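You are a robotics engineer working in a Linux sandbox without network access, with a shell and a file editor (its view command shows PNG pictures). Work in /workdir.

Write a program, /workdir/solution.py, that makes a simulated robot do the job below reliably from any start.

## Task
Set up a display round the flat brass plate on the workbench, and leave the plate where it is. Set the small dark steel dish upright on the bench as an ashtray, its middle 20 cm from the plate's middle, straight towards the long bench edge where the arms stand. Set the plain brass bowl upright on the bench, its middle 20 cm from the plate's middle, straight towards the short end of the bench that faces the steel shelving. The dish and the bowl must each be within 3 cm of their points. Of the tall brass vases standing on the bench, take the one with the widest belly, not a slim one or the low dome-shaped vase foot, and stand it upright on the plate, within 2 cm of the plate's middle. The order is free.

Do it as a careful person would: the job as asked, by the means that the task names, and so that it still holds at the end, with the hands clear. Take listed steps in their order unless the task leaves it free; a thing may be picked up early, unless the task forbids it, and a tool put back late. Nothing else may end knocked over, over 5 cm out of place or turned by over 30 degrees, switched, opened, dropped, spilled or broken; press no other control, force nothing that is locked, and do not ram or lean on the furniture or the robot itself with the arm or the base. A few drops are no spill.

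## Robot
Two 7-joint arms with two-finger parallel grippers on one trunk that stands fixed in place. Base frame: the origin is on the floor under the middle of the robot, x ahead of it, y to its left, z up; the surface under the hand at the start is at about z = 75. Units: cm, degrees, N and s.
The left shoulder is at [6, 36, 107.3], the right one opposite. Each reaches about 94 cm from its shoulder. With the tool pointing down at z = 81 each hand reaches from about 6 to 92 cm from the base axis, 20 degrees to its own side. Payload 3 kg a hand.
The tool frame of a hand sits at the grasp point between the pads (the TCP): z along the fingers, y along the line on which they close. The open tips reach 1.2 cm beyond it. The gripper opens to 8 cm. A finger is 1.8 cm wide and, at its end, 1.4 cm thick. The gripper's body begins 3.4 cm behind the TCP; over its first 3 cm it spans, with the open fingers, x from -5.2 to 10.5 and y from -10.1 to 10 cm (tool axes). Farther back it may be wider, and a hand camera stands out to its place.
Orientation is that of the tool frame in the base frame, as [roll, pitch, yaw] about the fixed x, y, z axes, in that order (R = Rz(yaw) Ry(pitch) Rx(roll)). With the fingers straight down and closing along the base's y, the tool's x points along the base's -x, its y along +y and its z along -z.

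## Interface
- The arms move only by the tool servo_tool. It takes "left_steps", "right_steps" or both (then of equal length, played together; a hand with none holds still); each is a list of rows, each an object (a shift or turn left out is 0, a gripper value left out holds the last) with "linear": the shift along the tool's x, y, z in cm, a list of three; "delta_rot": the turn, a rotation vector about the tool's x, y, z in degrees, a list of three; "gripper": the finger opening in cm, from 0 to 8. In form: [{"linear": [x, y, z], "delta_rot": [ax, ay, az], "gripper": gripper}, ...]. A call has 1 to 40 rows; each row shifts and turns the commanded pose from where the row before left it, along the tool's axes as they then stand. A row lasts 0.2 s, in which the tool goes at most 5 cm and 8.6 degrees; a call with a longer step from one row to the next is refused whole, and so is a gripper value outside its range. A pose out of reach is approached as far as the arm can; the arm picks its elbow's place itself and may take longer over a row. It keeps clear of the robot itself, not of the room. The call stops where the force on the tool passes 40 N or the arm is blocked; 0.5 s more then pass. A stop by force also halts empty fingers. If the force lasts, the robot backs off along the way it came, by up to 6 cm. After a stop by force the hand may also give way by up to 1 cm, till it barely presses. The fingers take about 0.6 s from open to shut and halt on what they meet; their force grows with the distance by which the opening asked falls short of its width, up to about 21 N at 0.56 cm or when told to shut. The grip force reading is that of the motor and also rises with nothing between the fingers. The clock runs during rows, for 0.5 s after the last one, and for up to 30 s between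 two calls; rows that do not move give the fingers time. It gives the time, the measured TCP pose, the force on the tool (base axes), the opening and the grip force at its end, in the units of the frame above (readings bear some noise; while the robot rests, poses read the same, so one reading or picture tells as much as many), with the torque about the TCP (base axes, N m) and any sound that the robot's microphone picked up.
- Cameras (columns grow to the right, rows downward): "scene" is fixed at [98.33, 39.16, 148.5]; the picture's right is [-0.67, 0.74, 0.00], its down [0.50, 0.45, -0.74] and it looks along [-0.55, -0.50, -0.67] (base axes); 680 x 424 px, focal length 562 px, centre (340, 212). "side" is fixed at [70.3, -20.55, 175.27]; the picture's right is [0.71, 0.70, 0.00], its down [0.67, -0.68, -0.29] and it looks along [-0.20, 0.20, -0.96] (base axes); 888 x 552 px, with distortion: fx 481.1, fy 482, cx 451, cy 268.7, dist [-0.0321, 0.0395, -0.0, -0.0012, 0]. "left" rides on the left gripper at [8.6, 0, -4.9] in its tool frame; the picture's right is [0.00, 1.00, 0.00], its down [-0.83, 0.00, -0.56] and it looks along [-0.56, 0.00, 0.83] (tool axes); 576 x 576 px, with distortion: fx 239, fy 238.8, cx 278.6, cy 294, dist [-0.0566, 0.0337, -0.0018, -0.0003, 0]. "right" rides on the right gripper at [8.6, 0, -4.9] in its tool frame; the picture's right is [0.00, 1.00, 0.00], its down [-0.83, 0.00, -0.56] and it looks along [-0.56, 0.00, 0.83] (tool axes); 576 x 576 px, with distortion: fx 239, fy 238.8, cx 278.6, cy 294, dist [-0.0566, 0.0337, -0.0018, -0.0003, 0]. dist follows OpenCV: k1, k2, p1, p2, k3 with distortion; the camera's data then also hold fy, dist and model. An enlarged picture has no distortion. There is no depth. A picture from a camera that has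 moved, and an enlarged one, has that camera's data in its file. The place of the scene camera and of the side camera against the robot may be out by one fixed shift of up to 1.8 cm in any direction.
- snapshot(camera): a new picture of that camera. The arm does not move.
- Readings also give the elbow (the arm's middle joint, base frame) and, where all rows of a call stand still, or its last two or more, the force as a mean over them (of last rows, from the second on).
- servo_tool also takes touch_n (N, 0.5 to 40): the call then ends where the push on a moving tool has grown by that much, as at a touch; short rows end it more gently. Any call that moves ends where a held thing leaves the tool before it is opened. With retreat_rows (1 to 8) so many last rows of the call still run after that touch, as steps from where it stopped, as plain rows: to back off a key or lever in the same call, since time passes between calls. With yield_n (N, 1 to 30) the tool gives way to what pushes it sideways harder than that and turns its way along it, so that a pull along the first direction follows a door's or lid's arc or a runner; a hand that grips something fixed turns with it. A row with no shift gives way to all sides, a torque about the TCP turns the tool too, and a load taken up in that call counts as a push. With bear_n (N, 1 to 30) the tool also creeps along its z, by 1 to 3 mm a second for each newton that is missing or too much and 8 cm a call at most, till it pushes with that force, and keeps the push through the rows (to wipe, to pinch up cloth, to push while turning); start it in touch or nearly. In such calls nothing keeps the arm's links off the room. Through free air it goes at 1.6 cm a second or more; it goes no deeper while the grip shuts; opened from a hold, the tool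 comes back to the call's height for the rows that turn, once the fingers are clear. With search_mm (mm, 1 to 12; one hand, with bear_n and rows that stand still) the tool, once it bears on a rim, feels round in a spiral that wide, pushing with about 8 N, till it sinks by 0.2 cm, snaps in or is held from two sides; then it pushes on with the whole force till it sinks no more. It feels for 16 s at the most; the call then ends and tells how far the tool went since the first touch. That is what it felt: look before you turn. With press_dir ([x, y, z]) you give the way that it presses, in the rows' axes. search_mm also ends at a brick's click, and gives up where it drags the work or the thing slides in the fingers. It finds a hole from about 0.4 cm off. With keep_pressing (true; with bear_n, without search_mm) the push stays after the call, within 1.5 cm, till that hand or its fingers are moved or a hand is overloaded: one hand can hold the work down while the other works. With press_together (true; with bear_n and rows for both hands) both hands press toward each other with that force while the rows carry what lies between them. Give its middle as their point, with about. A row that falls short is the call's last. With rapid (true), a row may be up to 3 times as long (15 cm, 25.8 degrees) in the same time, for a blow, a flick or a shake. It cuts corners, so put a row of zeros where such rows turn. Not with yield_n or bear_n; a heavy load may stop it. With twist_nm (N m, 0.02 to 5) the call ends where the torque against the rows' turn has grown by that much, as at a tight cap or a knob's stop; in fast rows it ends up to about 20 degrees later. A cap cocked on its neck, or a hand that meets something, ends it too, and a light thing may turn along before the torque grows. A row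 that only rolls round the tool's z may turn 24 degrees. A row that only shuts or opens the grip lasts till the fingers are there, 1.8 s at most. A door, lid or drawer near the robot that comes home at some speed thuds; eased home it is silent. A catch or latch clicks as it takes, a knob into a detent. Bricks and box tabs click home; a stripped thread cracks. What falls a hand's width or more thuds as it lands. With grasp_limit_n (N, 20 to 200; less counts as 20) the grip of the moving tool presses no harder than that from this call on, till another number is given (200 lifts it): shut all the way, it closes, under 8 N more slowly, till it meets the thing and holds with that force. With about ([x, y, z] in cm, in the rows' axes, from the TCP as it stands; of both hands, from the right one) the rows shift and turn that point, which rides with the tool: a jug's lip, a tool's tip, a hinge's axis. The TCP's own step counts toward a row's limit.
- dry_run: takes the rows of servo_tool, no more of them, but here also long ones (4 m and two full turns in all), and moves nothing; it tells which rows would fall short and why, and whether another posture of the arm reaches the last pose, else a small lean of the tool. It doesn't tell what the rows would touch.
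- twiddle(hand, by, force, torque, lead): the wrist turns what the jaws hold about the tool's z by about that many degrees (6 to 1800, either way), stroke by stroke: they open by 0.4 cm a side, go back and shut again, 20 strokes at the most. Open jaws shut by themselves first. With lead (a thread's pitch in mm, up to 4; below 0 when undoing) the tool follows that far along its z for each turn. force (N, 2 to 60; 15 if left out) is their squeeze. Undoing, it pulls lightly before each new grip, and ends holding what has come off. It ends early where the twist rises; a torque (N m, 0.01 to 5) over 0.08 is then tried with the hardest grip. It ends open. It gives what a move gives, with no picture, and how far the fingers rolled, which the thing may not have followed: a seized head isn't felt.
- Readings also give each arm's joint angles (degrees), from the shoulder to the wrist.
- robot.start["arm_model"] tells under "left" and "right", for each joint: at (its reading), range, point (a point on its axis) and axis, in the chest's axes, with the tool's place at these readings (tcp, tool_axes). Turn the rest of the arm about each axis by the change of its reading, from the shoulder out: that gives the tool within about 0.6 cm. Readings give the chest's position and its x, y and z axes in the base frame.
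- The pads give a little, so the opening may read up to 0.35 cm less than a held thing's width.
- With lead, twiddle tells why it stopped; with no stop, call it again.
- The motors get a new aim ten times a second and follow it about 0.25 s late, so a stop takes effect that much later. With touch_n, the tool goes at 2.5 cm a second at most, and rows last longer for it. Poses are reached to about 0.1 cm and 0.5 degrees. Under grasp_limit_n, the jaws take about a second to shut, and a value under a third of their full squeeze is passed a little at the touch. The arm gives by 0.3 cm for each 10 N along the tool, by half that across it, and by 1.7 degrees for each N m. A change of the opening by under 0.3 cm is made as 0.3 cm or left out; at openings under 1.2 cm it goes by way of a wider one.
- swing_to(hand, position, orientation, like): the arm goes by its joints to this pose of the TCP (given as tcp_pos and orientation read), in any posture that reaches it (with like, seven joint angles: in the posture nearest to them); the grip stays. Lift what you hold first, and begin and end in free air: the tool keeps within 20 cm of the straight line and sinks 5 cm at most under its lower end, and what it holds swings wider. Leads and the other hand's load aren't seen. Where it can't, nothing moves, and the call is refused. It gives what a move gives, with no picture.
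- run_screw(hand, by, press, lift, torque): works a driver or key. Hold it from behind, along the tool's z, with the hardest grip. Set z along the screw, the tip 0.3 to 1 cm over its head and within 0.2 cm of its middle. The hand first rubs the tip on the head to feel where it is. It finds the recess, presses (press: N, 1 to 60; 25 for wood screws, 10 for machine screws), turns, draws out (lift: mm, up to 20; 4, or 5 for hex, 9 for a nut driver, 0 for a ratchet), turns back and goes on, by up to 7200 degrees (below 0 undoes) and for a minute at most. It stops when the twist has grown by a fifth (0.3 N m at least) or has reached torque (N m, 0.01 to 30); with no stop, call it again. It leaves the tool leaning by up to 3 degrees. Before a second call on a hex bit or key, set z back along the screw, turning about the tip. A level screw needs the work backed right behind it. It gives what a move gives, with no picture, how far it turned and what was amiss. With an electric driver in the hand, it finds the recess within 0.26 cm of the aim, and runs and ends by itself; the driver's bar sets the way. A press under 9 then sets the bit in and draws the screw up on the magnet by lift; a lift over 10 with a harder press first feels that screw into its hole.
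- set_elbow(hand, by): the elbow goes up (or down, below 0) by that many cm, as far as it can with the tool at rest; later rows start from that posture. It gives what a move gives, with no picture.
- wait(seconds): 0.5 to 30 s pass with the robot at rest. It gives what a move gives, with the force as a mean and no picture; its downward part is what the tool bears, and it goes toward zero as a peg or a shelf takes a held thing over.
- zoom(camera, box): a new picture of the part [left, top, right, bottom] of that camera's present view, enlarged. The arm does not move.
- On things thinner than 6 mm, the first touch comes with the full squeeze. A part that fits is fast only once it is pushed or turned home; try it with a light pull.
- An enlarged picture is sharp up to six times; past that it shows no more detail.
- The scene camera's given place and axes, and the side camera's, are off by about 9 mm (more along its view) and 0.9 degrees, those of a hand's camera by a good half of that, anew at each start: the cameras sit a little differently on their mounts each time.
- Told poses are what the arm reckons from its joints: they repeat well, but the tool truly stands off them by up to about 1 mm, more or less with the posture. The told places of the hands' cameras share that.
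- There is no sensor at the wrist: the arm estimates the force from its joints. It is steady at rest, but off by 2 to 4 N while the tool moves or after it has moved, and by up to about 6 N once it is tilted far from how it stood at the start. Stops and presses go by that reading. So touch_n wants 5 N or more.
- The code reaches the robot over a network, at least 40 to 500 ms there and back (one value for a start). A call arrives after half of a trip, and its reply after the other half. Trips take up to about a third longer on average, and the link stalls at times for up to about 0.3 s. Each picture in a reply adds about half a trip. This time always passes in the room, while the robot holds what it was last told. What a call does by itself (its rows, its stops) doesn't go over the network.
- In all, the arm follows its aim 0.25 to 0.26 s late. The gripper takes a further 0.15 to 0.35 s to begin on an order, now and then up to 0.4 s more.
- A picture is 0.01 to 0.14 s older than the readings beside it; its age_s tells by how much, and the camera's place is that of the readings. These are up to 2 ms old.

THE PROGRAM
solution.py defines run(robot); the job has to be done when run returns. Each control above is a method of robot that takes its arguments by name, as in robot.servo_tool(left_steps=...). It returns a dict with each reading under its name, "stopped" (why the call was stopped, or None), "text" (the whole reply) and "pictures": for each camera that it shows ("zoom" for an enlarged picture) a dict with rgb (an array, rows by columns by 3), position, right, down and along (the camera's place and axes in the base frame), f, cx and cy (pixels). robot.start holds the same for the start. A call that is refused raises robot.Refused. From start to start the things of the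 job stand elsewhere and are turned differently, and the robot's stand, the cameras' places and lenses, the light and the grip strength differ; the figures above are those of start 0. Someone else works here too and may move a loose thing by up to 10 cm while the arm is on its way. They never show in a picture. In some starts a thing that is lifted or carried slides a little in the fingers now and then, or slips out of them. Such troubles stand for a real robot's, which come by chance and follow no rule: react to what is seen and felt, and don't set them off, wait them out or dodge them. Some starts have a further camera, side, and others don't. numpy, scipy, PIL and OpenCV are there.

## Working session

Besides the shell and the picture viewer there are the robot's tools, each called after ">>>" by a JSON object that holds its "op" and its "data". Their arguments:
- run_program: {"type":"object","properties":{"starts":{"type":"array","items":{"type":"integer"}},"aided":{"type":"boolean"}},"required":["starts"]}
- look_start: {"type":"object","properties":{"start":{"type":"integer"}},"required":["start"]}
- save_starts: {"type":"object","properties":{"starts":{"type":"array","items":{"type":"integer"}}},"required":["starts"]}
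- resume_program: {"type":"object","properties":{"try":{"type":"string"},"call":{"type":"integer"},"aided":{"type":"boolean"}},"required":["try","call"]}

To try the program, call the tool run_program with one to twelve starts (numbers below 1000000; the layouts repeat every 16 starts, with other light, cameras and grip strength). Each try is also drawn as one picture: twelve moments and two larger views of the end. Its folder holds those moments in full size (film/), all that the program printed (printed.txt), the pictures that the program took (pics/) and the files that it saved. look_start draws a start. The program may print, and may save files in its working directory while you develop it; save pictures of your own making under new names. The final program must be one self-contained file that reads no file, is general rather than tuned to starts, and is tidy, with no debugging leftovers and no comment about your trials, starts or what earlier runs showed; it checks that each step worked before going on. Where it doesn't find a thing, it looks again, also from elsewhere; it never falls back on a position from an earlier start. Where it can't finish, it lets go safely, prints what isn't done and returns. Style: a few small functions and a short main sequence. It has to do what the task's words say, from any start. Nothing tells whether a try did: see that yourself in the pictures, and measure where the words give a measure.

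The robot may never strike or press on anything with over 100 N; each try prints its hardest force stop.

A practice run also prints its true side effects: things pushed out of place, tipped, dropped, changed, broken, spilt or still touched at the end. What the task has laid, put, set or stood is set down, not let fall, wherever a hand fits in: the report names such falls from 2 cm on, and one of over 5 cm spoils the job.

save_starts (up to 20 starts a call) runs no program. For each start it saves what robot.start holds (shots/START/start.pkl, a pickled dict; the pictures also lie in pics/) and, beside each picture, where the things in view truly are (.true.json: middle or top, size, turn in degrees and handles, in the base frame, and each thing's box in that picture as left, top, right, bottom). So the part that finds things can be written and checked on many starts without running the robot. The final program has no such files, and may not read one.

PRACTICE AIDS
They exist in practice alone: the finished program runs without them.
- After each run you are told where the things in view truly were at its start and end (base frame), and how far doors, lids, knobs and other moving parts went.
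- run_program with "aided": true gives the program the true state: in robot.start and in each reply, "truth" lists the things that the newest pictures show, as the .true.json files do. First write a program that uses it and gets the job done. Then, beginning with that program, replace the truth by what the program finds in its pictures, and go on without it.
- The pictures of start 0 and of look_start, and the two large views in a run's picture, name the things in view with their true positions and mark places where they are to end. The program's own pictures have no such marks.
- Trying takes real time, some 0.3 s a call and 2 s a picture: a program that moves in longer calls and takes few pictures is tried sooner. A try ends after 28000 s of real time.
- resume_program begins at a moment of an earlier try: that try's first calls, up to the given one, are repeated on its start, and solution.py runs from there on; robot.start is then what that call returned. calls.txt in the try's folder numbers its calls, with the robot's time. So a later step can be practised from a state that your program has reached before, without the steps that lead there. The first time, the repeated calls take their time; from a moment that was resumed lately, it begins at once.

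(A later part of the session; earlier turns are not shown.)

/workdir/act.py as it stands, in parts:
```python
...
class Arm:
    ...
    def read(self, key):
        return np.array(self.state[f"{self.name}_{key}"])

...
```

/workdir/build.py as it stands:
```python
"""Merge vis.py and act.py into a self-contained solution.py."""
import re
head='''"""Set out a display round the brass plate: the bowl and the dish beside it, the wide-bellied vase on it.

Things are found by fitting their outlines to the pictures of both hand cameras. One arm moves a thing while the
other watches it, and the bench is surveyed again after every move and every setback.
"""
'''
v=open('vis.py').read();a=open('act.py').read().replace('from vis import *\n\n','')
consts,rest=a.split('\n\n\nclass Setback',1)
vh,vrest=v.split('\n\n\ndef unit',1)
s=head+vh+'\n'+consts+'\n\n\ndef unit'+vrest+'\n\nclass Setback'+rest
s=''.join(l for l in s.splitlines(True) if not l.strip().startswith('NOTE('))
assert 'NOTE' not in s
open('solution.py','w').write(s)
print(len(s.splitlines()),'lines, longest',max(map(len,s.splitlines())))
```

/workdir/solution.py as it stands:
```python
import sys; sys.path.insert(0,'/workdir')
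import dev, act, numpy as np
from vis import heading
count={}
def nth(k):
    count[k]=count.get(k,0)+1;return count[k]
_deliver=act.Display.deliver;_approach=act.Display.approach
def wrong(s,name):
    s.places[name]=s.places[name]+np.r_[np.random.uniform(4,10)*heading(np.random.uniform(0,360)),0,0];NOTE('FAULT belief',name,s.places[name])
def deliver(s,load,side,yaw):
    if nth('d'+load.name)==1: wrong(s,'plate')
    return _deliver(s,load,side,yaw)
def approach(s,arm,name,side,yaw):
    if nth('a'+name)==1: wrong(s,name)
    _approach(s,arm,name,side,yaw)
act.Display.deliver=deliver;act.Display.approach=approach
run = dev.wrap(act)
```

>>> {"op": "run_program", "data": {"starts": [9,2,7,12,5,14], "aided": true}}

```text
start 9: the program ran to its end; ended at 244 s after 195 calls; force stops 0; side effects: none; picture: runs/024_start9/film.png
truly, at the start (base frame, cm): dark steel dish middle [43.2, -11.1, 76.1], turned -92.0 degrees; workbench left end top [52.0, -2.0, 75.0], turned -90.0 degrees; plain brass bowl middle [57.3, -20.2, 78.0], turned 86.0 degrees; wide brass vase middle [72.1, -17.0, 90.6], turned -86.0 degrees; plain brass plate middle [63.5, 5.9, 76.0], turned -90.0 degrees; red-banded punch middle [46.1, -37.7, 81.9], turned 45.0 degrees; blue-banded punch middle [46.5, -42.1, 81.9], turned 88.0 degrees; green-banded punch middle [46.5, -46.3, 81.9], turned 143.0 degrees; wooden punch block middle [46.5, -44.0, 77.7], turned -90.0 degrees; wooden-handled scriber middle [54.6, -46.8, 75.6], turned -87.0 degrees
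truly, at the end (base frame, cm): dark steel dish middle [43.6, 5.5, 76.1], turned -95.0 degrees; workbench left end top [52.0, -2.0, 75.0], turned -90.0 degrees; plain brass bowl middle [63.1, 26.1, 78.0], turned 72.0 degrees; wide brass vase middle [63.2, 6.4, 91.0], turned -57.0 degrees; plain brass plate middle [63.5, 5.9, 76.0], turned -90.0 degrees; red-banded punch middle [46.1, -37.7, 81.9], turned 45.0 degrees; blue-banded punch middle [46.5, -42.1, 81.9], turned 88.0 degrees
Setback: something has been shifted
Setback: something has been shifted
Setback: something has been shifted

start 2: the program ran to its end; ended at 283 s after 194 calls; force stops 0; side effects: none; picture: runs/024_start2/film.png
truly, at the start (base frame, cm): dark steel dish middle [41.0, -13.0, 76.1], turned -90.0 degrees; workbench left end top [52.0, -2.0, 75.0], turned -90.0 degrees; plain brass bowl middle [52.0, -24.0, 78.0], turned -90.0 degrees; wide brass vase middle [72.1, -15.5, 90.6], turned -15.0 degrees; plain brass plate middle [63.0, 7.0, 76.0], turned -90.0 degrees; red-banded punch middle [46.1, -37.7, 81.9], turned 45.0 degrees; blue-banded punch middle [46.5, -42.1, 81.9], turned 88.0 degrees; green-banded punch middle [46.5, -46.3, 81.9], turned 143.0 degrees; wooden punch block middle [46.5, -44.0, 77.7], turned -90.0 degrees; wooden-handled scriber middle [54.6, -46.8, 75.6], turned -87.0 degrees
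truly, at the end (base frame, cm): dark steel dish middle [42.9, 6.5, 76.1], turned -89.0 degrees; workbench left end top [52.0, -2.0, 75.0], turned -90.0 degrees; plain brass bowl middle [63.1, 27.2, 78.0], turned -82.0 degrees; wide brass vase middle [62.9, 7.2, 91.0], turned -5.0 degrees; plain brass plate middle [63.0, 7.0, 76.0], turned -90.0 degrees; red-banded punch middle [46.1, -37.7, 81.9], turned 45.0 degrees; blue-banded punch middle [46.5, -42.1, 81.9], turned 88.0 degrees
Setback: something has been shifted
Setback: something has been shifted
Setback: something has been shifted

start 7: the program ran to its end; ended at 267 s after 196 calls; force stops 0; side effects: none; picture: runs/024_start7/film.png
truly, at the start (base frame, cm): dark steel dish middle [34.8, -2.5, 76.1], turned 156.0 degrees; workbench left end top [47.0, -2.0, 75.0], turned -90.0 degrees; plain brass bowl middle [47.0, -24.0, 78.0], turned -90.0 degrees; wide brass vase middle [72.2, -18.7, 90.6], turned 180.0 degrees; plain brass plate middle [58.2, 0.2, 76.0], turned -90.0 degrees; red-banded punch middle [41.1, -37.7, 81.9], turned 45.0 degrees; blue-banded punch middle [41.5, -42.1, 81.9], turned 88.0 degrees; green-banded punch middle [41.5, -46.3, 81.9], turned 143.0 degrees; wooden-handled scriber middle [49.6, -46.8, 75.6], turned -87.0 degrees; wooden punch block middle [41.5, -44.0, 77.7], turned -90.0 degrees; large brass vase foot middle [77.4, -47.8, 84.8], turned -70.0 degrees
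truly, at the end (base frame, cm): dark steel dish middle [38.2, -1.0, 76.1], turned 152.0 degrees; workbench left end top [47.0, -2.0, 75.0], turned -90.0 degrees; plain brass bowl middle [57.9, 20.0, 78.0], turned -89.0 degrees; wide brass vase middle [58.2, 0.2, 91.0], turned -150.0 degrees; plain brass plate middle [58.2, 0.2, 76.0], turned -90.0 degrees; red-banded punch middle [41.1, -37.7, 81.9], turned 45.0 degrees; blue-banded punch middle [41.5, -42.1, 81.9], turned 88.0 degrees
Setback: something has been shifted
Setback: something has been shifted
Setback: something has been shifted

start 12: the program ran to its end; ended at 258 s after 202 calls; force stops 0; side effects: none; picture: runs/024_start12/film.png
truly, at the start (base frame, cm): dark steel dish middle [37.7, -19.7, 76.1], turned -175.0 degrees; workbench left end top [52.0, 3.0, 75.0], turned -90.0 degrees; plain brass bowl middle [52.0, -19.0, 78.0], turned -90.0 degrees; wide brass vase middle [80.2, -14.6, 90.6], turned -96.0 degrees; plain brass plate middle [62.1, 12.6, 76.0], turned -90.0 degrees; red-banded punch middle [46.1, -32.7, 81.9], turned 45.0 degrees; blue-banded punch middle [46.5, -37.1, 81.9], turned 88.0 degrees; green-banded punch middle [46.5, -41.3, 81.9], turned 143.0 degrees; wooden punch block middle [46.5, -39.0, 77.7], turned -90.0 degrees; wooden-handled scriber middle [54.6, -41.8, 75.6], turned -87.0 degrees
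truly, at the end (base frame, cm): dark steel dish middle [42.1, 12.5, 76.1], turned -141.0 degrees; workbench left end top [52.0, 3.0, 75.0], turned -90.0 degrees; plain brass bowl middle [61.8, 32.3, 78.0], turned -82.0 degrees; wide brass vase middle [61.9, 12.9, 91.0], turned -64.0 degrees; plain brass plate middle [62.1, 12.6, 76.0], turned -90.0 degrees; red-banded punch middle [46.1, -32.7, 81.9], turned 45.0 degrees; blue-banded punch middle [46.5, -37.1, 81.9], turned 88.0 degrees; green-banded punch middle [46.5, -41.3, 81.9], turned 143.0 degrees
Setback: something has been shifted
Setback: something has been shifted
Setback: something has been shifted

start 5: the program ran to its end; ended at 247 s after 188 calls; force stops 0; side effects: none; picture: runs/024_start5/film.png
truly, at the start (base frame, cm): dark steel dish middle [47.2, 3.3, 76.1], turned 48.0 degrees; workbench left end top [57.0, -2.0, 75.0], turned -90.0 degrees; plain brass bowl middle [46.8, -21.8, 78.0], turned 100.0 degrees; wide brass vase middle [79.0, -13.2, 90.6], turned -28.0 degrees; plain brass plate middle [70.5, 6.0, 76.0], turned -90.0 degrees; red-banded punch middle [51.1, -37.7, 81.9], turned 45.0 degrees; blue-banded punch middle [51.5, -42.1, 81.9], turned 88.0 degrees; green-banded punch middle [51.5, -46.3, 81.9], turned 143.0 degrees
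truly, at the end (base frame, cm): dark steel dish middle [50.4, 5.6, 76.1], turned 45.0 degrees; workbench left end top [57.0, -2.0, 75.0], turned -90.0 degrees; plain brass bowl middle [70.7, 26.3, 78.0], turned 135.0 degrees; wide brass vase middle [70.4, 6.5, 91.0], turned -28.0 degrees; plain brass plate middle [70.5, 6.0, 76.0], turned -90.0 degrees; red-banded punch middle [51.1, -37.7, 81.9], turned 45.0 degrees; blue-banded punch middle [51.5, -42.1, 81.9], turned 88.0 degrees
Setback: something has been shifted
Setback: something has been shifted
Setback: something has been shifted

start 14: the program ran to its end; ended at 239 s after 189 calls; force stops 0; side effects: none; picture: runs/024_start14/film.png
truly, at the start (base frame, cm): dark steel dish middle [38.1, -5.8, 76.1], turned -172.0 degrees; workbench left end top [52.0, -7.0, 75.0], turned -90.0 degrees; plain brass bowl middle [52.0, -29.0, 78.0], turned -90.0 degrees; wide brass vase middle [78.7, -29.5, 90.6], turned -146.0 degrees; plain brass plate middle [65.6, -10.0, 76.0], turned -90.0 degrees; red-banded punch middle [46.1, -42.7, 81.9], turned 45.0 degrees; blue-banded punch middle [46.5, -47.1, 81.9], turned 88.0 degrees; green-banded punch middle [46.5, -51.3, 81.9], turned 143.0 degrees; wooden punch block middle [46.5, -49.0, 77.7], turned -90.0 degrees; wooden-handled scriber middle [54.6, -51.8, 75.6], turned -87.0 degrees
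truly, at the end (base frame, cm): dark steel dish middle [45.6, -10.1, 76.1], turned -174.0 degrees; workbench left end top [52.0, -7.0, 75.0], turned -90.0 degrees; plain brass bowl middle [65.7, 9.6, 78.0], turned -108.0 degrees; wide brass vase middle [65.1, -9.6, 91.0], turned -111.0 degrees; plain brass plate middle [65.6, -10.0, 76.0], turned -90.0 degrees; red-banded punch middle [46.1, -42.7, 81.9], turned 45.0 degrees
Setback: something has been shifted
Setback: something has been shifted
Setback: something has been shifted
```

```bash
cd /workdir && for f in runs/024_*/log.txt; do echo $f; awk '/FAULT/{n=0;printf "  F:%s",$3} / servo /{n++} /SHIFTED/{printf "->S:%s(+%d)",$2,n} /PRINT/{printf "->P(+%d)",n} END{print ""}' $f; done; python3 build.py && python3 - <<'EOF'
import ast,re
s=open('solution.py').read();t=ast.parse(s)
names=[n.id for n in ast.walk(t) if isinstance(n,ast.Name)]+[n.attr for n in ast.walk(t) if isinstance(n,ast.Attribute)]
defs=[n.name for n in ast.walk(t) if isinstance(n,(ast.FunctionDef,ast.ClassDef))]
print('unused defs',[d for d in defs if d not in names and d not in('run','__init__')])
imps=[(a.asname or a.name) for n in t.body if isinstance(n,(ast.Import,ast.ImportFrom)) for a in n.names]
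print('unused imports',[i for i in imps if i not in names])
consts=[x.id for n in t.body if isinstance(n,ast.Assign) for x in n.targets]
print('unused consts',[c for c in consts if names.count(c)<2])
print('suspicious',re.findall(r'open\(|truth|NOTE|pickle|workdir|sleep',s))
print('longest functions',sorted([(n.end_lineno-n.lineno+1,n.name) for n in ast.walk(t) if isinstance(n,ast.FunctionDef)])[-4:])
EOF
sed -n 1,52p solution.py | cut -c1-150
```

```text
runs/024_start12/log.txt
  F:bowl->S:bowl(+2)->S:bowl(+2)->P(+2)  F:plate->S:plate(+3)  F:dish->S:dish(+2)->S:dish(+2)->P(+2)  F:plate->S:plate(+0)  F:vase->S:vase(+2)->P(+2)  F:plate->S:plate(+0)
runs/024_start14/log.txt
  F:bowl->S:bowl(+2)->S:bowl(+2)->P(+2)  F:plate->S:plate(+2)  F:dish->S:dish(+2)->S:dish(+2)->P(+2)  F:plate->S:plate(+0)->S:plate(+0)  F:vase->S:vase(+2)->P(+2)  F:plate->S:plate(+0)
runs/024_start2/log.txt
  F:bowl->S:bowl(+2)->S:bowl(+2)->P(+2)  F:plate->S:plate(+1)  F:dish->S:dish(+2)->S:dish(+2)->P(+2)  F:plate->S:plate(+0)  F:vase->S:vase(+2)->P(+2)  F:plate->S:plate(+0)
runs/024_start5/log.txt
  F:bowl->S:bowl(+2)->S:bowl(+2)->P(+2)  F:plate->S:plate(+1)  F:dish->S:dish(+2)->S:dish(+2)->P(+2)  F:plate->S:plate(+0)  F:vase->P(+4)  F:plate->S:plate(+0)
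runs/024_start7/log.txt
  F:bowl->S:bowl(+2)->S:bowl(+2)->P(+2)  F:plate->S:plate(+3)  F:dish->S:dish(+2)->S:dish(+2)->P(+2)  F:plate->S:plate(+0)  F:vase->P(+4)  F:plate->S:plate(+0)
runs/024_start9/log.txt
  F:bowl->S:bowl(+2)->S:bowl(+2)->P(+2)  F:plate->S:plate(+0)  F:dish->S:dish(+2)->S:dish(+2)->P(+2)  F:plate->S:plate(+0)  F:vase->P(+4)  F:plate->S:plate(+0)
665 lines, longest 140
unused defs []
unused imports []
unused consts []
suspicious []
longest functions [(16, 'deliver'), (20, 'route'), (21, 'approach'), (25, 'survey')]
"""Set out a display round the brass plate: the bowl and the dish beside it, the wide-bellied vase on it.

Things are found by fitting their outlines to the pictures of both hand cameras. One arm moves a thing while the
other watches it, and the bench is surveyed again after every move and every setback.
"""
from collections import Counter

import cv2
import numpy as np
from scipy.interpolate import interp1d
from scipy.ndimage import map_coordinates, maximum_filter
from scipy.optimize import least_squares
from scipy.spatial.transform import Rotation, Slerp

UP = np.array([0.0, 0.0, 1.0])
# Radius and height of each thing, cm.
SIZE = {"plate": (10.6, 2.0), "bowl": (7.24, 5.96), "dish": (5.35, 2.2), "vase": (5.0, 31.3)}
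# Heights and radii along the wide-bellied vase.
PROFILE = ([3.2, 5, 6.5, 8, 9.5, 11, 12.5, 14, 15.5, 17, 18.5, 20, 21, 21.8, 23.2, 24.6, 27, 28.5, 29.3, 30.3],
           [2.8, 3.35, 3.8, 4.25, 4.66, 4.92, 5.0, 4.76, 4.14, 3.06, 1.98, 1.42, 1.65, 1.6, 1.95, 1.4, 1.5, 1.8, 2.1, 2.8])
# Edges of a dark finger pad, from the middle of its face: both ends and the outward direction.
PAD = [([0.9, 0.15, 0.76], [0.9, 0.75, 0.76], [0, 0, 1]), ([0.9, 0.95, -0.55], [0.9, 0.95, 0.6], [0, 1, 0]),
       ([0.6, 0.78, -0.8], [-0.7, 0.8, -0.8], [0, 1, 0]), ([-0.9, 0.15, -0.71], [-0.9, 0.7, -0.71], [0, 0, -1])]
BENCH_HEIGHT = 75.0     # nominal; measured again in the first survey
DISPLAY_RADIUS = 20.0
ROUNDS = 14             # of looking and moving one thing
CARRY_STEP = 1.4        # per row
TRAVEL_HEIGHT = 44.0    # of an empty hand: clears the vase
SHIFT = 11.0            # the farthest that someone may have moved a thing
TOLERANCE = {"bowl": 1.8, "dish": 1.8, "vase": 1.3}
# out, up, lean: the grasp point from the thing's axis and foot, and the tool's lean from upright.
# opening, held, squeeze: the fingers before and while holding. looks: stand-offs to look from on the way in.
# lift, clear, stride: the foot's carrying height, the least it may sink to, and the rows between two looks.
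# play, trust: how far it may shift and turn in the fingers, and the least fit with which that is believed.
GRASP = {"bowl": dict(out=6.4, up=4.6, lean=17.5, opening=4, held=(0.12, 1.8), squeeze=30, looks=(12, 5),
                      lift=4.7, clear=4.0, stride=9, play=(0.2, 0.2, 0.8, 6, 6, 8), trust=0.48),
         "dish": dict(out=5.0, up=2.15, lean=20.0, opening=3, held=(0.12, 1.8), squeeze=30, looks=(12, 5),
                      lift=4.0, clear=3.0, stride=9, play=(0.2, 0.2, 0.4, 12, 12, 8), trust=0.48),
         "vase": dict(out=0.1, up=21.5, lean=75.0, opening=8, held=(2.3, 6.5), squeeze=200, looks=(22, 13, 6),
                      lift=6.0, clear=3.3, stride=4, play=(0.2, 0.2, 2.5, 5, 5, 0), trust=0.3)}
# Balls (x, y, z, radius in the tool frame) that cover fingers, body, wrist and camera.
HAND = np.array([[0, y, z, 2.4] for y in (-8, -4, 0, 4, 8) for z in (-5.7, -8)] + [[0, 0, z, 6] for z in (-14, -21, -28)]
                + [[0, 7, -13, 4], [0, -7, -13, 4], [-4.2, 0, -6.6, 2.3], [9.6, 0, -6.7, 2.2], [0, 2, 0, 1.5], [0, -2, 0, 1.5]])
DOWN = np.diag([-1.0, 1.0, -1.0])
# Where the left hand looks from (x, y, turn, tip upwards); the right hand mirrors it.
STANCES = [(46, 22, 0, 0), (58, 28, -55, 0), (60, 18, -15, 0)]
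WATCH = (44, 46, -47, 18)


def unit(v):
    return v / np.linalg.norm(v, axis=-1, keepdims=True)
```

```bash
cd /workdir && cp solution.py solution_v5.py && python3 -c "import solution; print('ok')" && python3 -c "print([n%16 for n in range(930000,930012)])"
```

```text
ok
[0, 1, 2, 3, 4, 5, 6, 7, 8, 9, 10, 11]
```

>>> {"op": "run_program", "data": {"starts": [930004,930005,930006,930007,930008,930009,930010,930011,930012,930013,930014,930015]}}

```text
start 930004: the program ran to its end; ended at 195 s after 147 calls; force stops 0; side effects: none; picture: runs/025_start930004/film.png
truly, at the start (base frame, cm): dark steel dish middle [37.6, -15.6, 76.1], turned -180.0 degrees; workbench left end top [52.0, -2.0, 75.0], turned -90.0 degrees; plain brass bowl middle [52.0, -24.0, 78.0], turned -90.0 degrees; wide brass vase middle [74.7, -22.9, 90.6], turned 174.0 degrees; plain brass plate middle [60.4, -4.3, 76.0], turned -90.0 degrees; red-banded punch middle [46.1, -37.7, 81.9], turned 45.0 degrees; blue-banded punch middle [46.5, -42.1, 81.9], turned 88.0 degrees; green-banded punch middle [46.5, -46.3, 81.9], turned 143.0 degrees; wooden punch block middle [46.5, -44.0, 77.7], turned -90.0 degrees; wooden-handled scriber middle [54.6, -46.8, 75.6], turned -87.0 degrees
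truly, at the end (base frame, cm): dark steel dish middle [40.5, -4.5, 76.1], turned 180.0 degrees; workbench left end top [52.0, -2.0, 75.0], turned -90.0 degrees; plain brass bowl middle [60.4, 15.7, 78.0], turned -108.0 degrees; wide brass vase middle [60.5, -4.6, 91.0], turned -166.0 degrees; plain brass plate middle [60.4, -4.3, 76.0], turned -90.0 degrees; red-banded punch middle [46.1, -37.7, 81.9], turned 45.0 degrees; blue-banded punch middle [46.5, -42.1, 81.9], turned 88.0 degrees; green-banded punch middle [46.5, -46.3, 81.9], turned 143.0 degrees

start 930005: the program ran to its end; ended at 183 s after 143 calls; force stops 0; side effects: none; picture: runs/025_start930005/film.png
truly, at the start (base frame, cm): dark steel dish middle [47.2, 3.3, 76.1], turned 48.0 degrees; workbench left end top [57.0, -2.0, 75.0], turned -90.0 degrees; plain brass bowl middle [46.8, -21.8, 78.0], turned 100.0 degrees; wide brass vase middle [79.0, -13.2, 90.6], turned -28.0 degrees; plain brass plate middle [70.5, 6.0, 76.0], turned -90.0 degrees; red-banded punch middle [51.1, -37.7, 81.9], turned 45.0 degrees; blue-banded punch middle [51.5, -42.1, 81.9], turned 88.0 degrees; green-banded punch middle [51.5, -46.3, 81.9], turned 143.0 degrees; wooden punch block middle [51.5, -44.0, 77.7], turned -90.0 degrees; wooden-handled scriber middle [59.6, -46.8, 75.6], turned -87.0 degrees
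truly, at the end (base frame, cm): dark steel dish middle [50.5, 5.6, 76.1], turned 50.0 degrees; workbench left end top [57.0, -2.0, 75.0], turned -90.0 degrees; plain brass bowl middle [70.6, 25.8, 78.0], turned 72.0 degrees; wide brass vase middle [70.7, 6.1, 91.0], turned -18.0 degrees; plain brass plate middle [70.5, 6.0, 76.0], turned -90.0 degrees; red-banded punch middle [51.1, -37.7, 81.9], turned 45.0 degrees; blue-banded punch middle [51.5, -42.1, 81.9], turned 88.0 degrees

start 930006: the program ran to its end; ended at 240 s after 184 calls; force stops 0; side effects: none; picture: runs/025_start930006/film.png
truly, at the start (base frame, cm): dark steel dish middle [43.8, 13.5, 76.1], turned 48.0 degrees; workbench left end top [57.0, 3.0, 75.0], turned -90.0 degrees; plain brass bowl middle [45.5, -8.6, 78.0], turned 90.0 degrees; wide brass vase middle [80.9, -17.0, 90.6], turned -161.0 degrees; plain brass plate middle [68.5, 9.9, 76.0], turned -90.0 degrees; red-banded punch middle [51.1, -32.7, 81.9], turned 45.0 degrees; blue-banded punch middle [51.5, -37.1, 81.9], turned 88.0 degrees; green-banded punch middle [51.5, -41.3, 81.9], turned 143.0 degrees; wooden punch block middle [51.5, -39.0, 77.7], turned -90.0 degrees; wooden-handled scriber middle [59.6, -41.8, 75.6], turned -87.0 degrees
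truly, at the end (base frame, cm): dark steel dish middle [48.6, 9.7, 76.1], turned 43.0 degrees; workbench left end top [57.0, 3.0, 75.0], turned -90.0 degrees; plain brass bowl middle [68.5, 29.7, 78.0], turned 98.0 degrees; wide brass vase middle [68.6, 9.8, 91.0], turned -126.0 degrees; plain brass plate middle [68.5, 9.9, 76.0], turned -90.0 degrees; red-banded punch middle [51.1, -32.7, 81.9], turned 45.0 degrees; blue-banded punch middle [51.5, -37.1, 81.9], turned 88.0 degrees; green-banded punch middle [51.5, -41.3, 81.9], turned 143.0 degrees
The vase has slid down in the fingers and is taken anew.

start 930007: the program ran to its end; ended at 196 s after 147 calls; force stops 0; side effects: none; picture: runs/025_start930007/film.png
truly, at the start (base frame, cm): dark steel dish middle [34.8, -2.5, 76.1], turned 156.0 degrees; workbench left end top [47.0, -2.0, 75.0], turned -90.0 degrees; plain brass bowl middle [47.0, -24.0, 78.0], turned -90.0 degrees; wide brass vase middle [72.2, -18.7, 90.6], turned 180.0 degrees; plain brass plate middle [58.2, 0.2, 76.0], turned -90.0 degrees; red-banded punch middle [41.1, -37.7, 81.9], turned 45.0 degrees; blue-banded punch middle [41.5, -42.1, 81.9], turned 88.0 degrees; green-banded punch middle [41.5, -46.3, 81.9], turned 143.0 degrees; wooden punch block middle [41.5, -44.0, 77.7], turned -90.0 degrees; wooden-handled scriber middle [49.6, -46.8, 75.6], turned -87.0 degrees; large brass vase foot middle [77.4, -47.8, 84.8], turned -70.0 degrees; brown felt dauber middle [59.0, -60.0, 77.1], turned -90.0 degrees
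truly, at the end (base frame, cm): dark steel dish middle [38.1, -0.9, 76.1], turned 154.0 degrees; workbench left end top [47.0, -2.0, 75.0], turned -90.0 degrees; plain brass bowl middle [58.0, 20.2, 78.0], turned -91.0 degrees; wide brass vase middle [58.2, 0.4, 91.0], turned -160.0 degrees; plain brass plate middle [58.2, 0.2, 76.0], turned -90.0 degrees; red-banded punch middle [41.1, -37.7, 81.9], turned 45.0 degrees; blue-banded punch middle [41.5, -42.1, 81.9], turned 88.0 degrees

start 930008: the program ran to its end; ended at 207 s after 159 calls; force stops 0; side effects: none; picture: runs/025_start930008/film.png
truly, at the start (base frame, cm): dark steel dish middle [37.7, -27.8, 76.1], turned 3.0 degrees; workbench left end top [52.0, -7.0, 75.0], turned -90.0 degrees; plain brass bowl middle [56.0, -30.7, 78.0], turned -83.0 degrees; wide brass vase middle [73.8, -24.5, 90.6], turned -33.0 degrees; plain brass plate middle [59.9, 1.8, 76.0], turned -90.0 degrees; red-banded punch middle [46.1, -42.7, 81.9], turned 45.0 degrees; blue-banded punch middle [46.5, -47.1, 81.9], turned 88.0 degrees; green-banded punch middle [46.5, -51.3, 81.9], turned 143.0 degrees; wooden punch block middle [46.5, -49.0, 77.7], turned -90.0 degrees; wooden-handled scriber middle [54.6, -51.8, 75.6], turned -87.0 degrees
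truly, at the end (base frame, cm): dark steel dish middle [39.8, 1.4, 76.1], turned 1.0 degrees; workbench left end top [52.0, -7.0, 75.0], turned -90.0 degrees; plain brass bowl middle [59.5, 21.8, 78.0], turned -108.0 degrees; wide brass vase middle [59.9, 2.0, 91.0], turned -3.0 degrees; plain brass plate middle [59.9, 1.8, 76.0], turned -90.0 degrees; red-banded punch middle [46.1, -42.7, 81.9], turned 45.0 degrees

start 930009: the program ran to its end; ended at 210 s after 150 calls; force stops 0; side effects: none; picture: runs/025_start930009/film.png
truly, at the start (base frame, cm): dark steel dish middle [43.2, -11.1, 76.1], turned -92.0 degrees; workbench left end top [52.0, -2.0, 75.0], turned -90.0 degrees; plain brass bowl middle [57.3, -20.2, 78.0], turned 86.0 degrees; wide brass vase middle [72.1, -17.0, 90.6], turned -86.0 degrees; plain brass plate middle [63.5, 5.9, 76.0], turned -90.0 degrees; red-banded punch middle [46.1, -37.7, 81.9], turned 45.0 degrees; blue-banded punch middle [46.5, -42.1, 81.9], turned 88.0 degrees; green-banded punch middle [46.5, -46.3, 81.9], turned 143.0 degrees; wooden punch block middle [46.5, -44.0, 77.7], turned -90.0 degrees; wooden-handled scriber middle [54.6, -46.8, 75.6], turned -87.0 degrees; large brass vase foot middle [82.4, -47.8, 84.8], turned -70.0 degrees; brown felt dauber middle [64.0, -60.0, 77.1], turned -90.0 degrees
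truly, at the end (base frame, cm): dark steel dish middle [43.4, 4.9, 76.1], turned -92.0 degrees; workbench left end top [52.0, -2.0, 75.0], turned -90.0 degrees; plain brass bowl middle [63.4, 26.2, 78.0], turned 82.0 degrees; wide brass vase middle [63.6, 6.2, 91.0], turned -66.0 degrees; plain brass plate middle [63.5, 5.9, 76.0], turned -90.0 degrees; red-banded punch middle [46.1, -37.7, 81.9], turned 45.0 degrees; blue-banded punch middle [46.5, -42.1, 81.9], turned 88.0 degrees; green-banded punch middle [46.5, -46.3, 81.9], turned 143.0 degrees

start 930010: the program ran to its end; ended at 180 s after 143 calls; force stops 0; side effects: none; picture: runs/025_start930010/film.png
truly, at the start (base frame, cm): dark steel dish middle [48.5, 13.7, 76.1], turned 60.0 degrees; workbench left end top [57.0, 3.0, 75.0], turned -90.0 degrees; plain brass bowl middle [57.0, -19.0, 78.0], turned -90.0 degrees; wide brass vase middle [76.5, -16.3, 90.6], turned 58.0 degrees; plain brass plate middle [70.6, 3.7, 76.0], turned -90.0 degrees; red-banded punch middle [51.1, -32.7, 81.9], turned 45.0 degrees; blue-banded punch middle [51.5, -37.1, 81.9], turned 88.0 degrees; green-banded punch middle [51.5, -41.3, 81.9], turned 143.0 degrees; wooden punch block middle [51.5, -39.0, 77.7], turned -90.0 degrees; wooden-handled scriber middle [59.6, -41.8, 75.6], turned -87.0 degrees
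truly, at the end (base frame, cm): dark steel dish middle [50.6, 3.6, 76.1], turned 56.0 degrees; workbench left end top [57.0, 3.0, 75.0], turned -90.0 degrees; plain brass bowl middle [70.6, 23.7, 78.0], turned -108.0 degrees; wide brass vase middle [70.8, 3.6, 91.0], turned 69.0 degrees; plain brass plate middle [70.6, 3.7, 76.0], turned -90.0 degrees; red-banded punch middle [51.1, -32.7, 81.9], turned 45.0 degrees; blue-banded punch middle [51.5, -37.1, 81.9], turned 88.0 degrees; green-banded punch middle [51.5, -41.3, 81.9], turned 143.0 degrees

start 930011: the program ran to its end; ended at 200 s after 147 calls; force stops 0; side effects: none; picture: runs/025_start930011/film.png
truly, at the start (base frame, cm): dark steel dish middle [32.7, -1.0, 76.1], turned -82.0 degrees; workbench left end top [47.0, -2.0, 75.0], turned -90.0 degrees; plain brass bowl middle [47.0, -24.0, 78.0], turned -90.0 degrees; wide brass vase middle [62.6, -15.9, 90.6], turned 137.0 degrees; plain brass plate middle [56.7, 4.0, 76.0], turned -90.0 degrees; red-banded punch middle [41.1, -37.7, 81.9], turned 45.0 degrees; blue-banded punch middle [41.5, -42.1, 81.9], turned 88.0 degrees; large brass vase foot middle [77.4, -47.8, 84.8], turned -70.0 degrees; green-banded punch middle [41.5, -46.3, 81.9], turned 143.0 degrees
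truly, at the end (base frame, cm): dark steel dish middle [36.2, 2.8, 76.1], turned -80.0 degrees; workbench left end top [47.0, -2.0, 75.0], turned -90.0 degrees; plain brass bowl middle [56.4, 23.9, 78.0], turned -108.0 degrees; wide brass vase middle [56.9, 4.1, 91.0], turned 155.0 degrees; plain brass plate middle [56.7, 4.0, 76.0], turned -90.0 degrees; red-banded punch middle [41.1, -37.7, 81.9], turned 45.0 degrees; blue-banded punch middle [41.5, -42.1, 81.9], turned 88.0 degrees

start 930012: the program ran to its end; ended at 218 s after 160 calls; force stops 0; side effects: none; picture: runs/025_start930012/film.png
truly, at the start (base frame, cm): dark steel dish middle [37.7, -19.7, 76.1], turned -175.0 degrees; workbench left end top [52.0, 3.0, 75.0], turned -90.0 degrees; plain brass bowl middle [52.0, -19.0, 78.0], turned -90.0 degrees; wide brass vase middle [80.2, -14.6, 90.6], turned -96.0 degrees; plain brass plate middle [62.1, 12.6, 76.0], turned -90.0 degrees; red-banded punch middle [46.1, -32.7, 81.9], turned 45.0 degrees; blue-banded punch middle [46.5, -37.1, 81.9], turned 88.0 degrees; green-banded punch middle [46.5, -41.3, 81.9], turned 143.0 degrees; wooden-handled scriber middle [54.6, -41.8, 75.6], turned -87.0 degrees; wooden punch block middle [46.5, -39.0, 77.7], turned -90.0 degrees; large brass vase foot middle [82.4, -42.8, 84.8], turned -70.0 degrees
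truly, at the end (base frame, cm): dark steel dish middle [42.5, 11.5, 76.1], turned -158.0 degrees; workbench left end top [52.0, 3.0, 75.0], turned -90.0 degrees; plain brass bowl middle [61.7, 32.7, 78.0], turned -91.0 degrees; wide brass vase middle [62.0, 12.9, 91.0], turned -76.0 degrees; plain brass plate middle [62.1, 12.6, 76.0], turned -90.0 degrees; red-banded punch middle [46.1, -32.7, 81.9], turned 45.0 degrees; blue-banded punch middle [46.5, -37.1, 81.9], turned 88.0 degrees; green-banded punch middle [46.5, -41.3, 81.9], turned 143.0 degrees

start 930013: the program ran to its end; ended at 201 s after 147 calls; force stops 0; side effects: none; picture: runs/025_start930013/film.png
truly, at the start (base frame, cm): dark steel dish middle [40.1, 0.4, 76.1], turned -112.0 degrees; workbench left end top [52.0, -2.0, 75.0], turned -90.0 degrees; plain brass bowl middle [52.0, -24.0, 78.0], turned -90.0 degrees; wide brass vase middle [67.0, -16.0, 90.6], turned -120.0 degrees; plain brass plate middle [63.6, 5.3, 76.0], turned -90.0 degrees; red-banded punch middle [46.1, -37.7, 81.9], turned 45.0 degrees; blue-banded punch middle [46.5, -42.1, 81.9], turned 88.0 degrees; green-banded punch middle [46.5, -46.3, 81.9], turned 143.0 degrees; wooden punch block middle [46.5, -44.0, 77.7], turned -90.0 degrees; wooden-handled scriber middle [54.6, -46.8, 75.6], turned -87.0 degrees; large brass vase foot middle [82.4, -47.8, 84.8], turned -70.0 degrees; brown felt dauber middle [64.0, -60.0, 77.1], turned -90.0 degrees
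truly, at the end (base frame, cm): dark steel dish middle [43.8, 5.1, 76.1], turned -113.0 degrees; workbench left end top [52.0, -2.0, 75.0], turned -90.0 degrees; plain brass bowl middle [63.4, 25.3, 78.0], turned -108.0 degrees; wide brass vase middle [63.5, 5.1, 91.0], turned -100.0 degrees; plain brass plate middle [63.6, 5.3, 76.0], turned -90.0 degrees; red-banded punch middle [46.1, -37.7, 81.9], turned 45.0 degrees; blue-banded punch middle [46.5, -42.1, 81.9], turned 88.0 degrees

start 930014: the program ran to its end; ended at 212 s after 148 calls; force stops 0; side effects: none; picture: runs/025_start930014/film.png
truly, at the start (base frame, cm): dark steel dish middle [38.1, -5.8, 76.1], turned -172.0 degrees; workbench left end top [52.0, -7.0, 75.0], turned -90.0 degrees; plain brass bowl middle [52.0, -29.0, 78.0], turned -90.0 degrees; wide brass vase middle [78.7, -29.5, 90.6], turned -146.0 degrees; plain brass plate middle [65.6, -10.0, 76.0], turned -90.0 degrees; red-banded punch middle [46.1, -42.7, 81.9], turned 45.0 degrees; blue-banded punch middle [46.5, -47.1, 81.9], turned 88.0 degrees; green-banded punch middle [46.5, -51.3, 81.9], turned 143.0 degrees; wooden punch block middle [46.5, -49.0, 77.7], turned -90.0 degrees; wooden-handled scriber middle [54.6, -51.8, 75.6], turned -87.0 degrees
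truly, at the end (base frame, cm): dark steel dish middle [45.9, -10.3, 76.1], turned -175.0 degrees; workbench left end top [52.0, -7.0, 75.0], turned -90.0 degrees; plain brass bowl middle [65.5, 9.8, 78.0], turned -98.0 degrees; wide brass vase middle [65.7, -9.8, 91.0], turned -136.0 degrees; plain brass plate middle [65.6, -10.0, 76.0], turned -90.0 degrees; red-banded punch middle [46.1, -42.7, 81.9], turned 45.0 degrees

start 930015: the program ran to its end; ended at 264 s after 198 calls; force stops 0; side effects: none; picture: runs/025_start930015/film.png
truly, at the start (base frame, cm): dark steel dish middle [40.9, 12.5, 76.1], turned 8.0 degrees; workbench left end top [47.0, 3.0, 75.0], turned -90.0 degrees; plain brass bowl middle [39.1, -17.9, 78.0], turned -79.0 degrees; wide brass vase middle [70.1, -16.9, 90.6], turned -73.0 degrees; plain brass plate middle [60.3, 2.5, 76.0], turned -90.0 degrees; red-banded punch middle [41.1, -32.7, 81.9], turned 45.0 degrees; blue-banded punch middle [41.5, -37.1, 81.9], turned 88.0 degrees; green-banded punch middle [41.5, -41.3, 81.9], turned 143.0 degrees; wooden punch block middle [41.5, -39.0, 77.7], turned -90.0 degrees; wooden-handled scriber middle [49.6, -41.8, 75.6], turned -87.0 degrees
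truly, at the end (base frame, cm): dark steel dish middle [40.7, 2.4, 76.1], turned -15.0 degrees; workbench left end top [47.0, 3.0, 75.0], turned -90.0 degrees; plain brass bowl middle [60.1, 22.4, 78.0], turned -72.0 degrees; wide brass vase middle [60.5, 2.8, 91.0], turned -53.0 degrees; plain brass plate middle [60.3, 2.5, 76.0], turned -90.0 degrees; red-banded punch middle [41.1, -32.7, 81.9], turned 45.0 degrees; blue-banded punch middle [41.5, -37.1, 81.9], turned 88.0 degrees; green-banded punch middle [41.5, -41.3, 81.9], turned 143.0 degrees
Setback: the right hand did not get there (stopped in row 8 (right hand): the held thing left the tool; the commanded pose is now the measured one)
Setback: the right hand did not get there (stopped in row 1 (right hand): the held thing left the tool; the commanded pose is now the measured one)
```

View /workdir/runs/025_start930015/film.png

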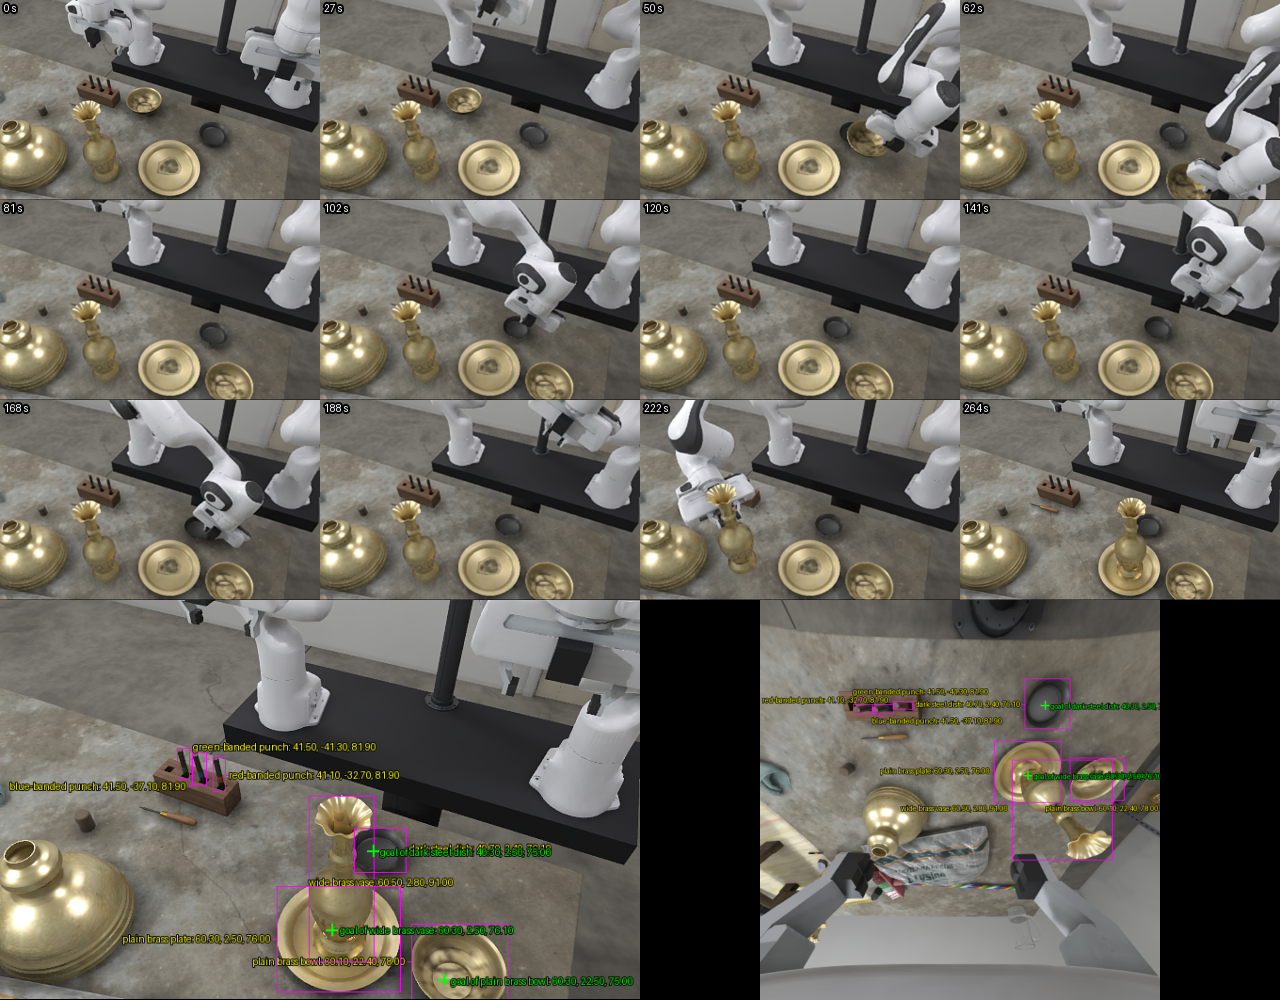

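```bash
cd /workdir && cmp solution.py solution_v5.py && cmp solution.py runs/025_start930015/solution.py && echo "same file as run 025"
```

```text
same file as run 025
```

>>> {"op": "run_program", "data": {"starts": [930000,930001,930002,930003]}}

```text
start 930000: the program ran to its end; ended at 272 s after 157 calls; force stops 0; side effects: none; picture: runs/026_start930000/film.png
truly, at the start (base frame, cm): dark steel dish middle [37.3, -9.2, 76.1], turned -96.0 degrees; workbench left end top [47.0, -2.0, 75.0], turned -90.0 degrees; plain brass bowl middle [55.5, -20.1, 78.0], turned -99.0 degrees; wide brass vase middle [74.3, -16.8, 90.6], turned 146.0 degrees; plain brass plate middle [55.0, 6.2, 76.0], turned -90.0 degrees; red-banded punch middle [41.1, -37.7, 81.9], turned 45.0 degrees; blue-banded punch middle [41.5, -42.1, 81.9], turned 88.0 degrees; green-banded punch middle [41.5, -46.3, 81.9], turned 143.0 degrees
truly, at the end (base frame, cm): dark steel dish middle [34.5, 5.7, 76.1], turned -102.0 degrees; workbench left end top [47.0, -2.0, 75.0], turned -90.0 degrees; plain brass bowl middle [54.7, 26.0, 78.0], turned -108.0 degrees; wide brass vase middle [55.1, 5.8, 91.0], turned 154.0 degrees; plain brass plate middle [55.0, 6.2, 76.0], turned -90.0 degrees; red-banded punch middle [41.1, -37.7, 81.9], turned 45.0 degrees; blue-banded punch middle [41.5, -42.1, 81.9], turned 88.0 degrees

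start 930001: the program ran to its end; ended at 229 s after 152 calls; force stops 0; side effects: none; picture: runs/026_start930001/film.png
truly, at the start (base frame, cm): dark steel dish middle [41.1, -4.8, 76.1], turned 162.0 degrees; workbench left end top [52.0, -7.0, 75.0], turned -90.0 degrees; plain brass bowl middle [46.9, -27.4, 78.0], turned -171.0 degrees; wide brass vase middle [80.8, -27.3, 90.6], turned 2.0 degrees; plain brass plate middle [64.4, 1.2, 76.0], turned -90.0 degrees; red-banded punch middle [46.1, -42.7, 81.9], turned 45.0 degrees; blue-banded punch middle [46.5, -47.1, 81.9], turned 88.0 degrees; green-banded punch middle [46.5, -51.3, 81.9], turned 143.0 degrees; wooden punch block middle [46.5, -49.0, 77.7], turned -90.0 degrees; wooden-handled scriber middle [54.6, -51.8, 75.6], turned -87.0 degrees
truly, at the end (base frame, cm): dark steel dish middle [44.5, 0.8, 76.1], turned 159.0 degrees; workbench left end top [52.0, -7.0, 75.0], turned -90.0 degrees; plain brass bowl middle [64.2, 21.1, 78.0], turned -165.0 degrees; wide brass vase middle [64.4, 1.1, 91.0], turned 22.0 degrees; plain brass plate middle [64.4, 1.2, 76.0], turned -90.0 degrees; red-banded punch middle [46.1, -42.7, 81.9], turned 45.0 degrees

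start 930002: the program ran to its end; ended at 190 s after 153 calls; force stops 0; side effects: none; picture: runs/026_start930002/film.png
truly, at the start (base frame, cm): dark steel dish middle [41.0, -13.0, 76.1], turned -90.0 degrees; workbench left end top [52.0, -2.0, 75.0], turned -90.0 degrees; plain brass bowl middle [52.0, -24.0, 78.0], turned -90.0 degrees; wide brass vase middle [72.1, -15.5, 90.6], turned -15.0 degrees; plain brass plate middle [63.0, 7.0, 76.0], turned -90.0 degrees; red-banded punch middle [46.1, -37.7, 81.9], turned 45.0 degrees; blue-banded punch middle [46.5, -42.1, 81.9], turned 88.0 degrees; green-banded punch middle [46.5, -46.3, 81.9], turned 143.0 degrees; wooden punch block middle [46.5, -44.0, 77.7], turned -90.0 degrees; wooden-handled scriber middle [54.6, -46.8, 75.6], turned -87.0 degrees
truly, at the end (base frame, cm): dark steel dish middle [42.8, 5.9, 76.1], turned -93.0 degrees; workbench left end top [52.0, -2.0, 75.0], turned -90.0 degrees; plain brass bowl middle [62.7, 26.9, 78.0], turned -88.0 degrees; wide brass vase middle [63.0, 7.1, 91.0], turned 5.0 degrees; plain brass plate middle [63.0, 7.0, 76.0], turned -90.0 degrees; red-banded punch middle [46.1, -37.7, 81.9], turned 45.0 degrees; blue-banded punch middle [46.5, -42.1, 81.9], turned 88.0 degrees

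start 930003: the program ran to its end; ended at 192 s after 155 calls; force stops 0; side effects: none; picture: runs/026_start930003/film.png
truly, at the start (base frame, cm): dark steel dish middle [40.7, -15.7, 76.1], turned -2.0 degrees; workbench left end top [52.0, 3.0, 75.0], turned -90.0 degrees; plain brass bowl middle [57.7, -17.9, 78.0], turned -83.0 degrees; wide brass vase middle [74.0, -10.4, 90.6], turned -163.0 degrees; plain brass plate middle [62.6, 11.6, 76.0], turned -90.0 degrees; red-banded punch middle [46.1, -32.7, 81.9], turned 45.0 degrees; blue-banded punch middle [46.5, -37.1, 81.9], turned 88.0 degrees; green-banded punch middle [46.5, -41.3, 81.9], turned 143.0 degrees; wooden punch block middle [46.5, -39.0, 77.7], turned -90.0 degrees
truly, at the end (base frame, cm): dark steel dish middle [43.1, 10.9, 76.1], turned 19.0 degrees; workbench left end top [52.0, 3.0, 75.0], turned -90.0 degrees; plain brass bowl middle [62.6, 31.3, 78.0], turned -108.0 degrees; wide brass vase middle [62.7, 11.8, 91.0], turned -141.0 degrees; plain brass plate middle [62.6, 11.6, 76.0], turned -90.0 degrees; red-banded punch middle [46.1, -32.7, 81.9], turned 45.0 degrees; blue-banded punch middle [46.5, -37.1, 81.9], turned 88.0 degrees; green-banded punch middle [46.5, -41.3, 81.9], turned 143.0 degrees
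```

```bash
cd /workdir && python3 - <<'EOF'
import numpy as np
# start: plate, dish, bowl, vase (true end positions as reported)
R={930000:[55.0,6.2,34.5,5.7,54.7,26.0,55.1,5.8],930001:[64.4,1.2,44.5,.8,64.2,21.1,64.4,1.1],930002:[63,7,42.8,5.9,62.7,26.9,63,7.1],
930003:[62.6,11.6,43.1,10.9,62.6,31.3,62.7,11.8],930004:[60.4,-4.3,40.5,-4.5,60.4,15.7,60.5,-4.6],930005:[70.5,6,50.5,5.6,70.6,25.8,70.7,6.1],
930006:[68.5,9.9,48.6,9.7,68.5,29.7,68.6,9.8],930007:[58.2,.2,38.1,-.9,58,20.2,58.2,.4],930008:[59.9,1.8,39.8,1.4,59.5,21.8,59.9,2],
930009:[63.5,5.9,43.4,4.9,63.4,26.2,63.6,6.2],930010:[70.6,3.7,50.6,3.6,70.6,23.7,70.8,3.6],930011:[56.7,4,36.2,2.8,56.4,23.9,56.9,4.1],
930012:[62.1,12.6,42.5,11.5,61.7,32.7,62,12.9],930013:[63.6,5.3,43.8,5.1,63.4,25.3,63.5,5.1],930014:[65.6,-10,45.9,-10.3,65.5,9.8,65.7,-9.8],
930015:[60.3,2.5,40.7,2.4,60.1,22.4,60.5,2.8]}
a=np.array(list(R.values())).reshape(-1,4,2);e=np.linalg.norm(a[:,1:]-a[:,:1]-[[-20,0],[0,20],[0,0]],axis=2)
print('worst dish, bowl, vase',e.max(0).round(2),'within limits',(e<[3,3,2]).all(1).sum(),'of',len(e))
EOF
grep -H . runs/025_*/printed.txt runs/026_*/printed.txt | cut -c1-150; cmp solution.py runs/026_start930003/solution.py && echo "solution.py is the tested file"
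```

```text
worst dish, bowl, vase [1.3  0.41 0.41] within limits 16 of 16
runs/025_start930006/printed.txt:The vase has slid down in the fingers and is taken anew.
runs/025_start930015/printed.txt:Setback: the right hand did not get there (stopped in row 8 (right hand): the held thing left the tool; the commanded
runs/025_start930015/printed.txt:Setback: the right hand did not get there (stopped in row 1 (right hand): the held thing left the tool; the commanded
solution.py is the tested file
```

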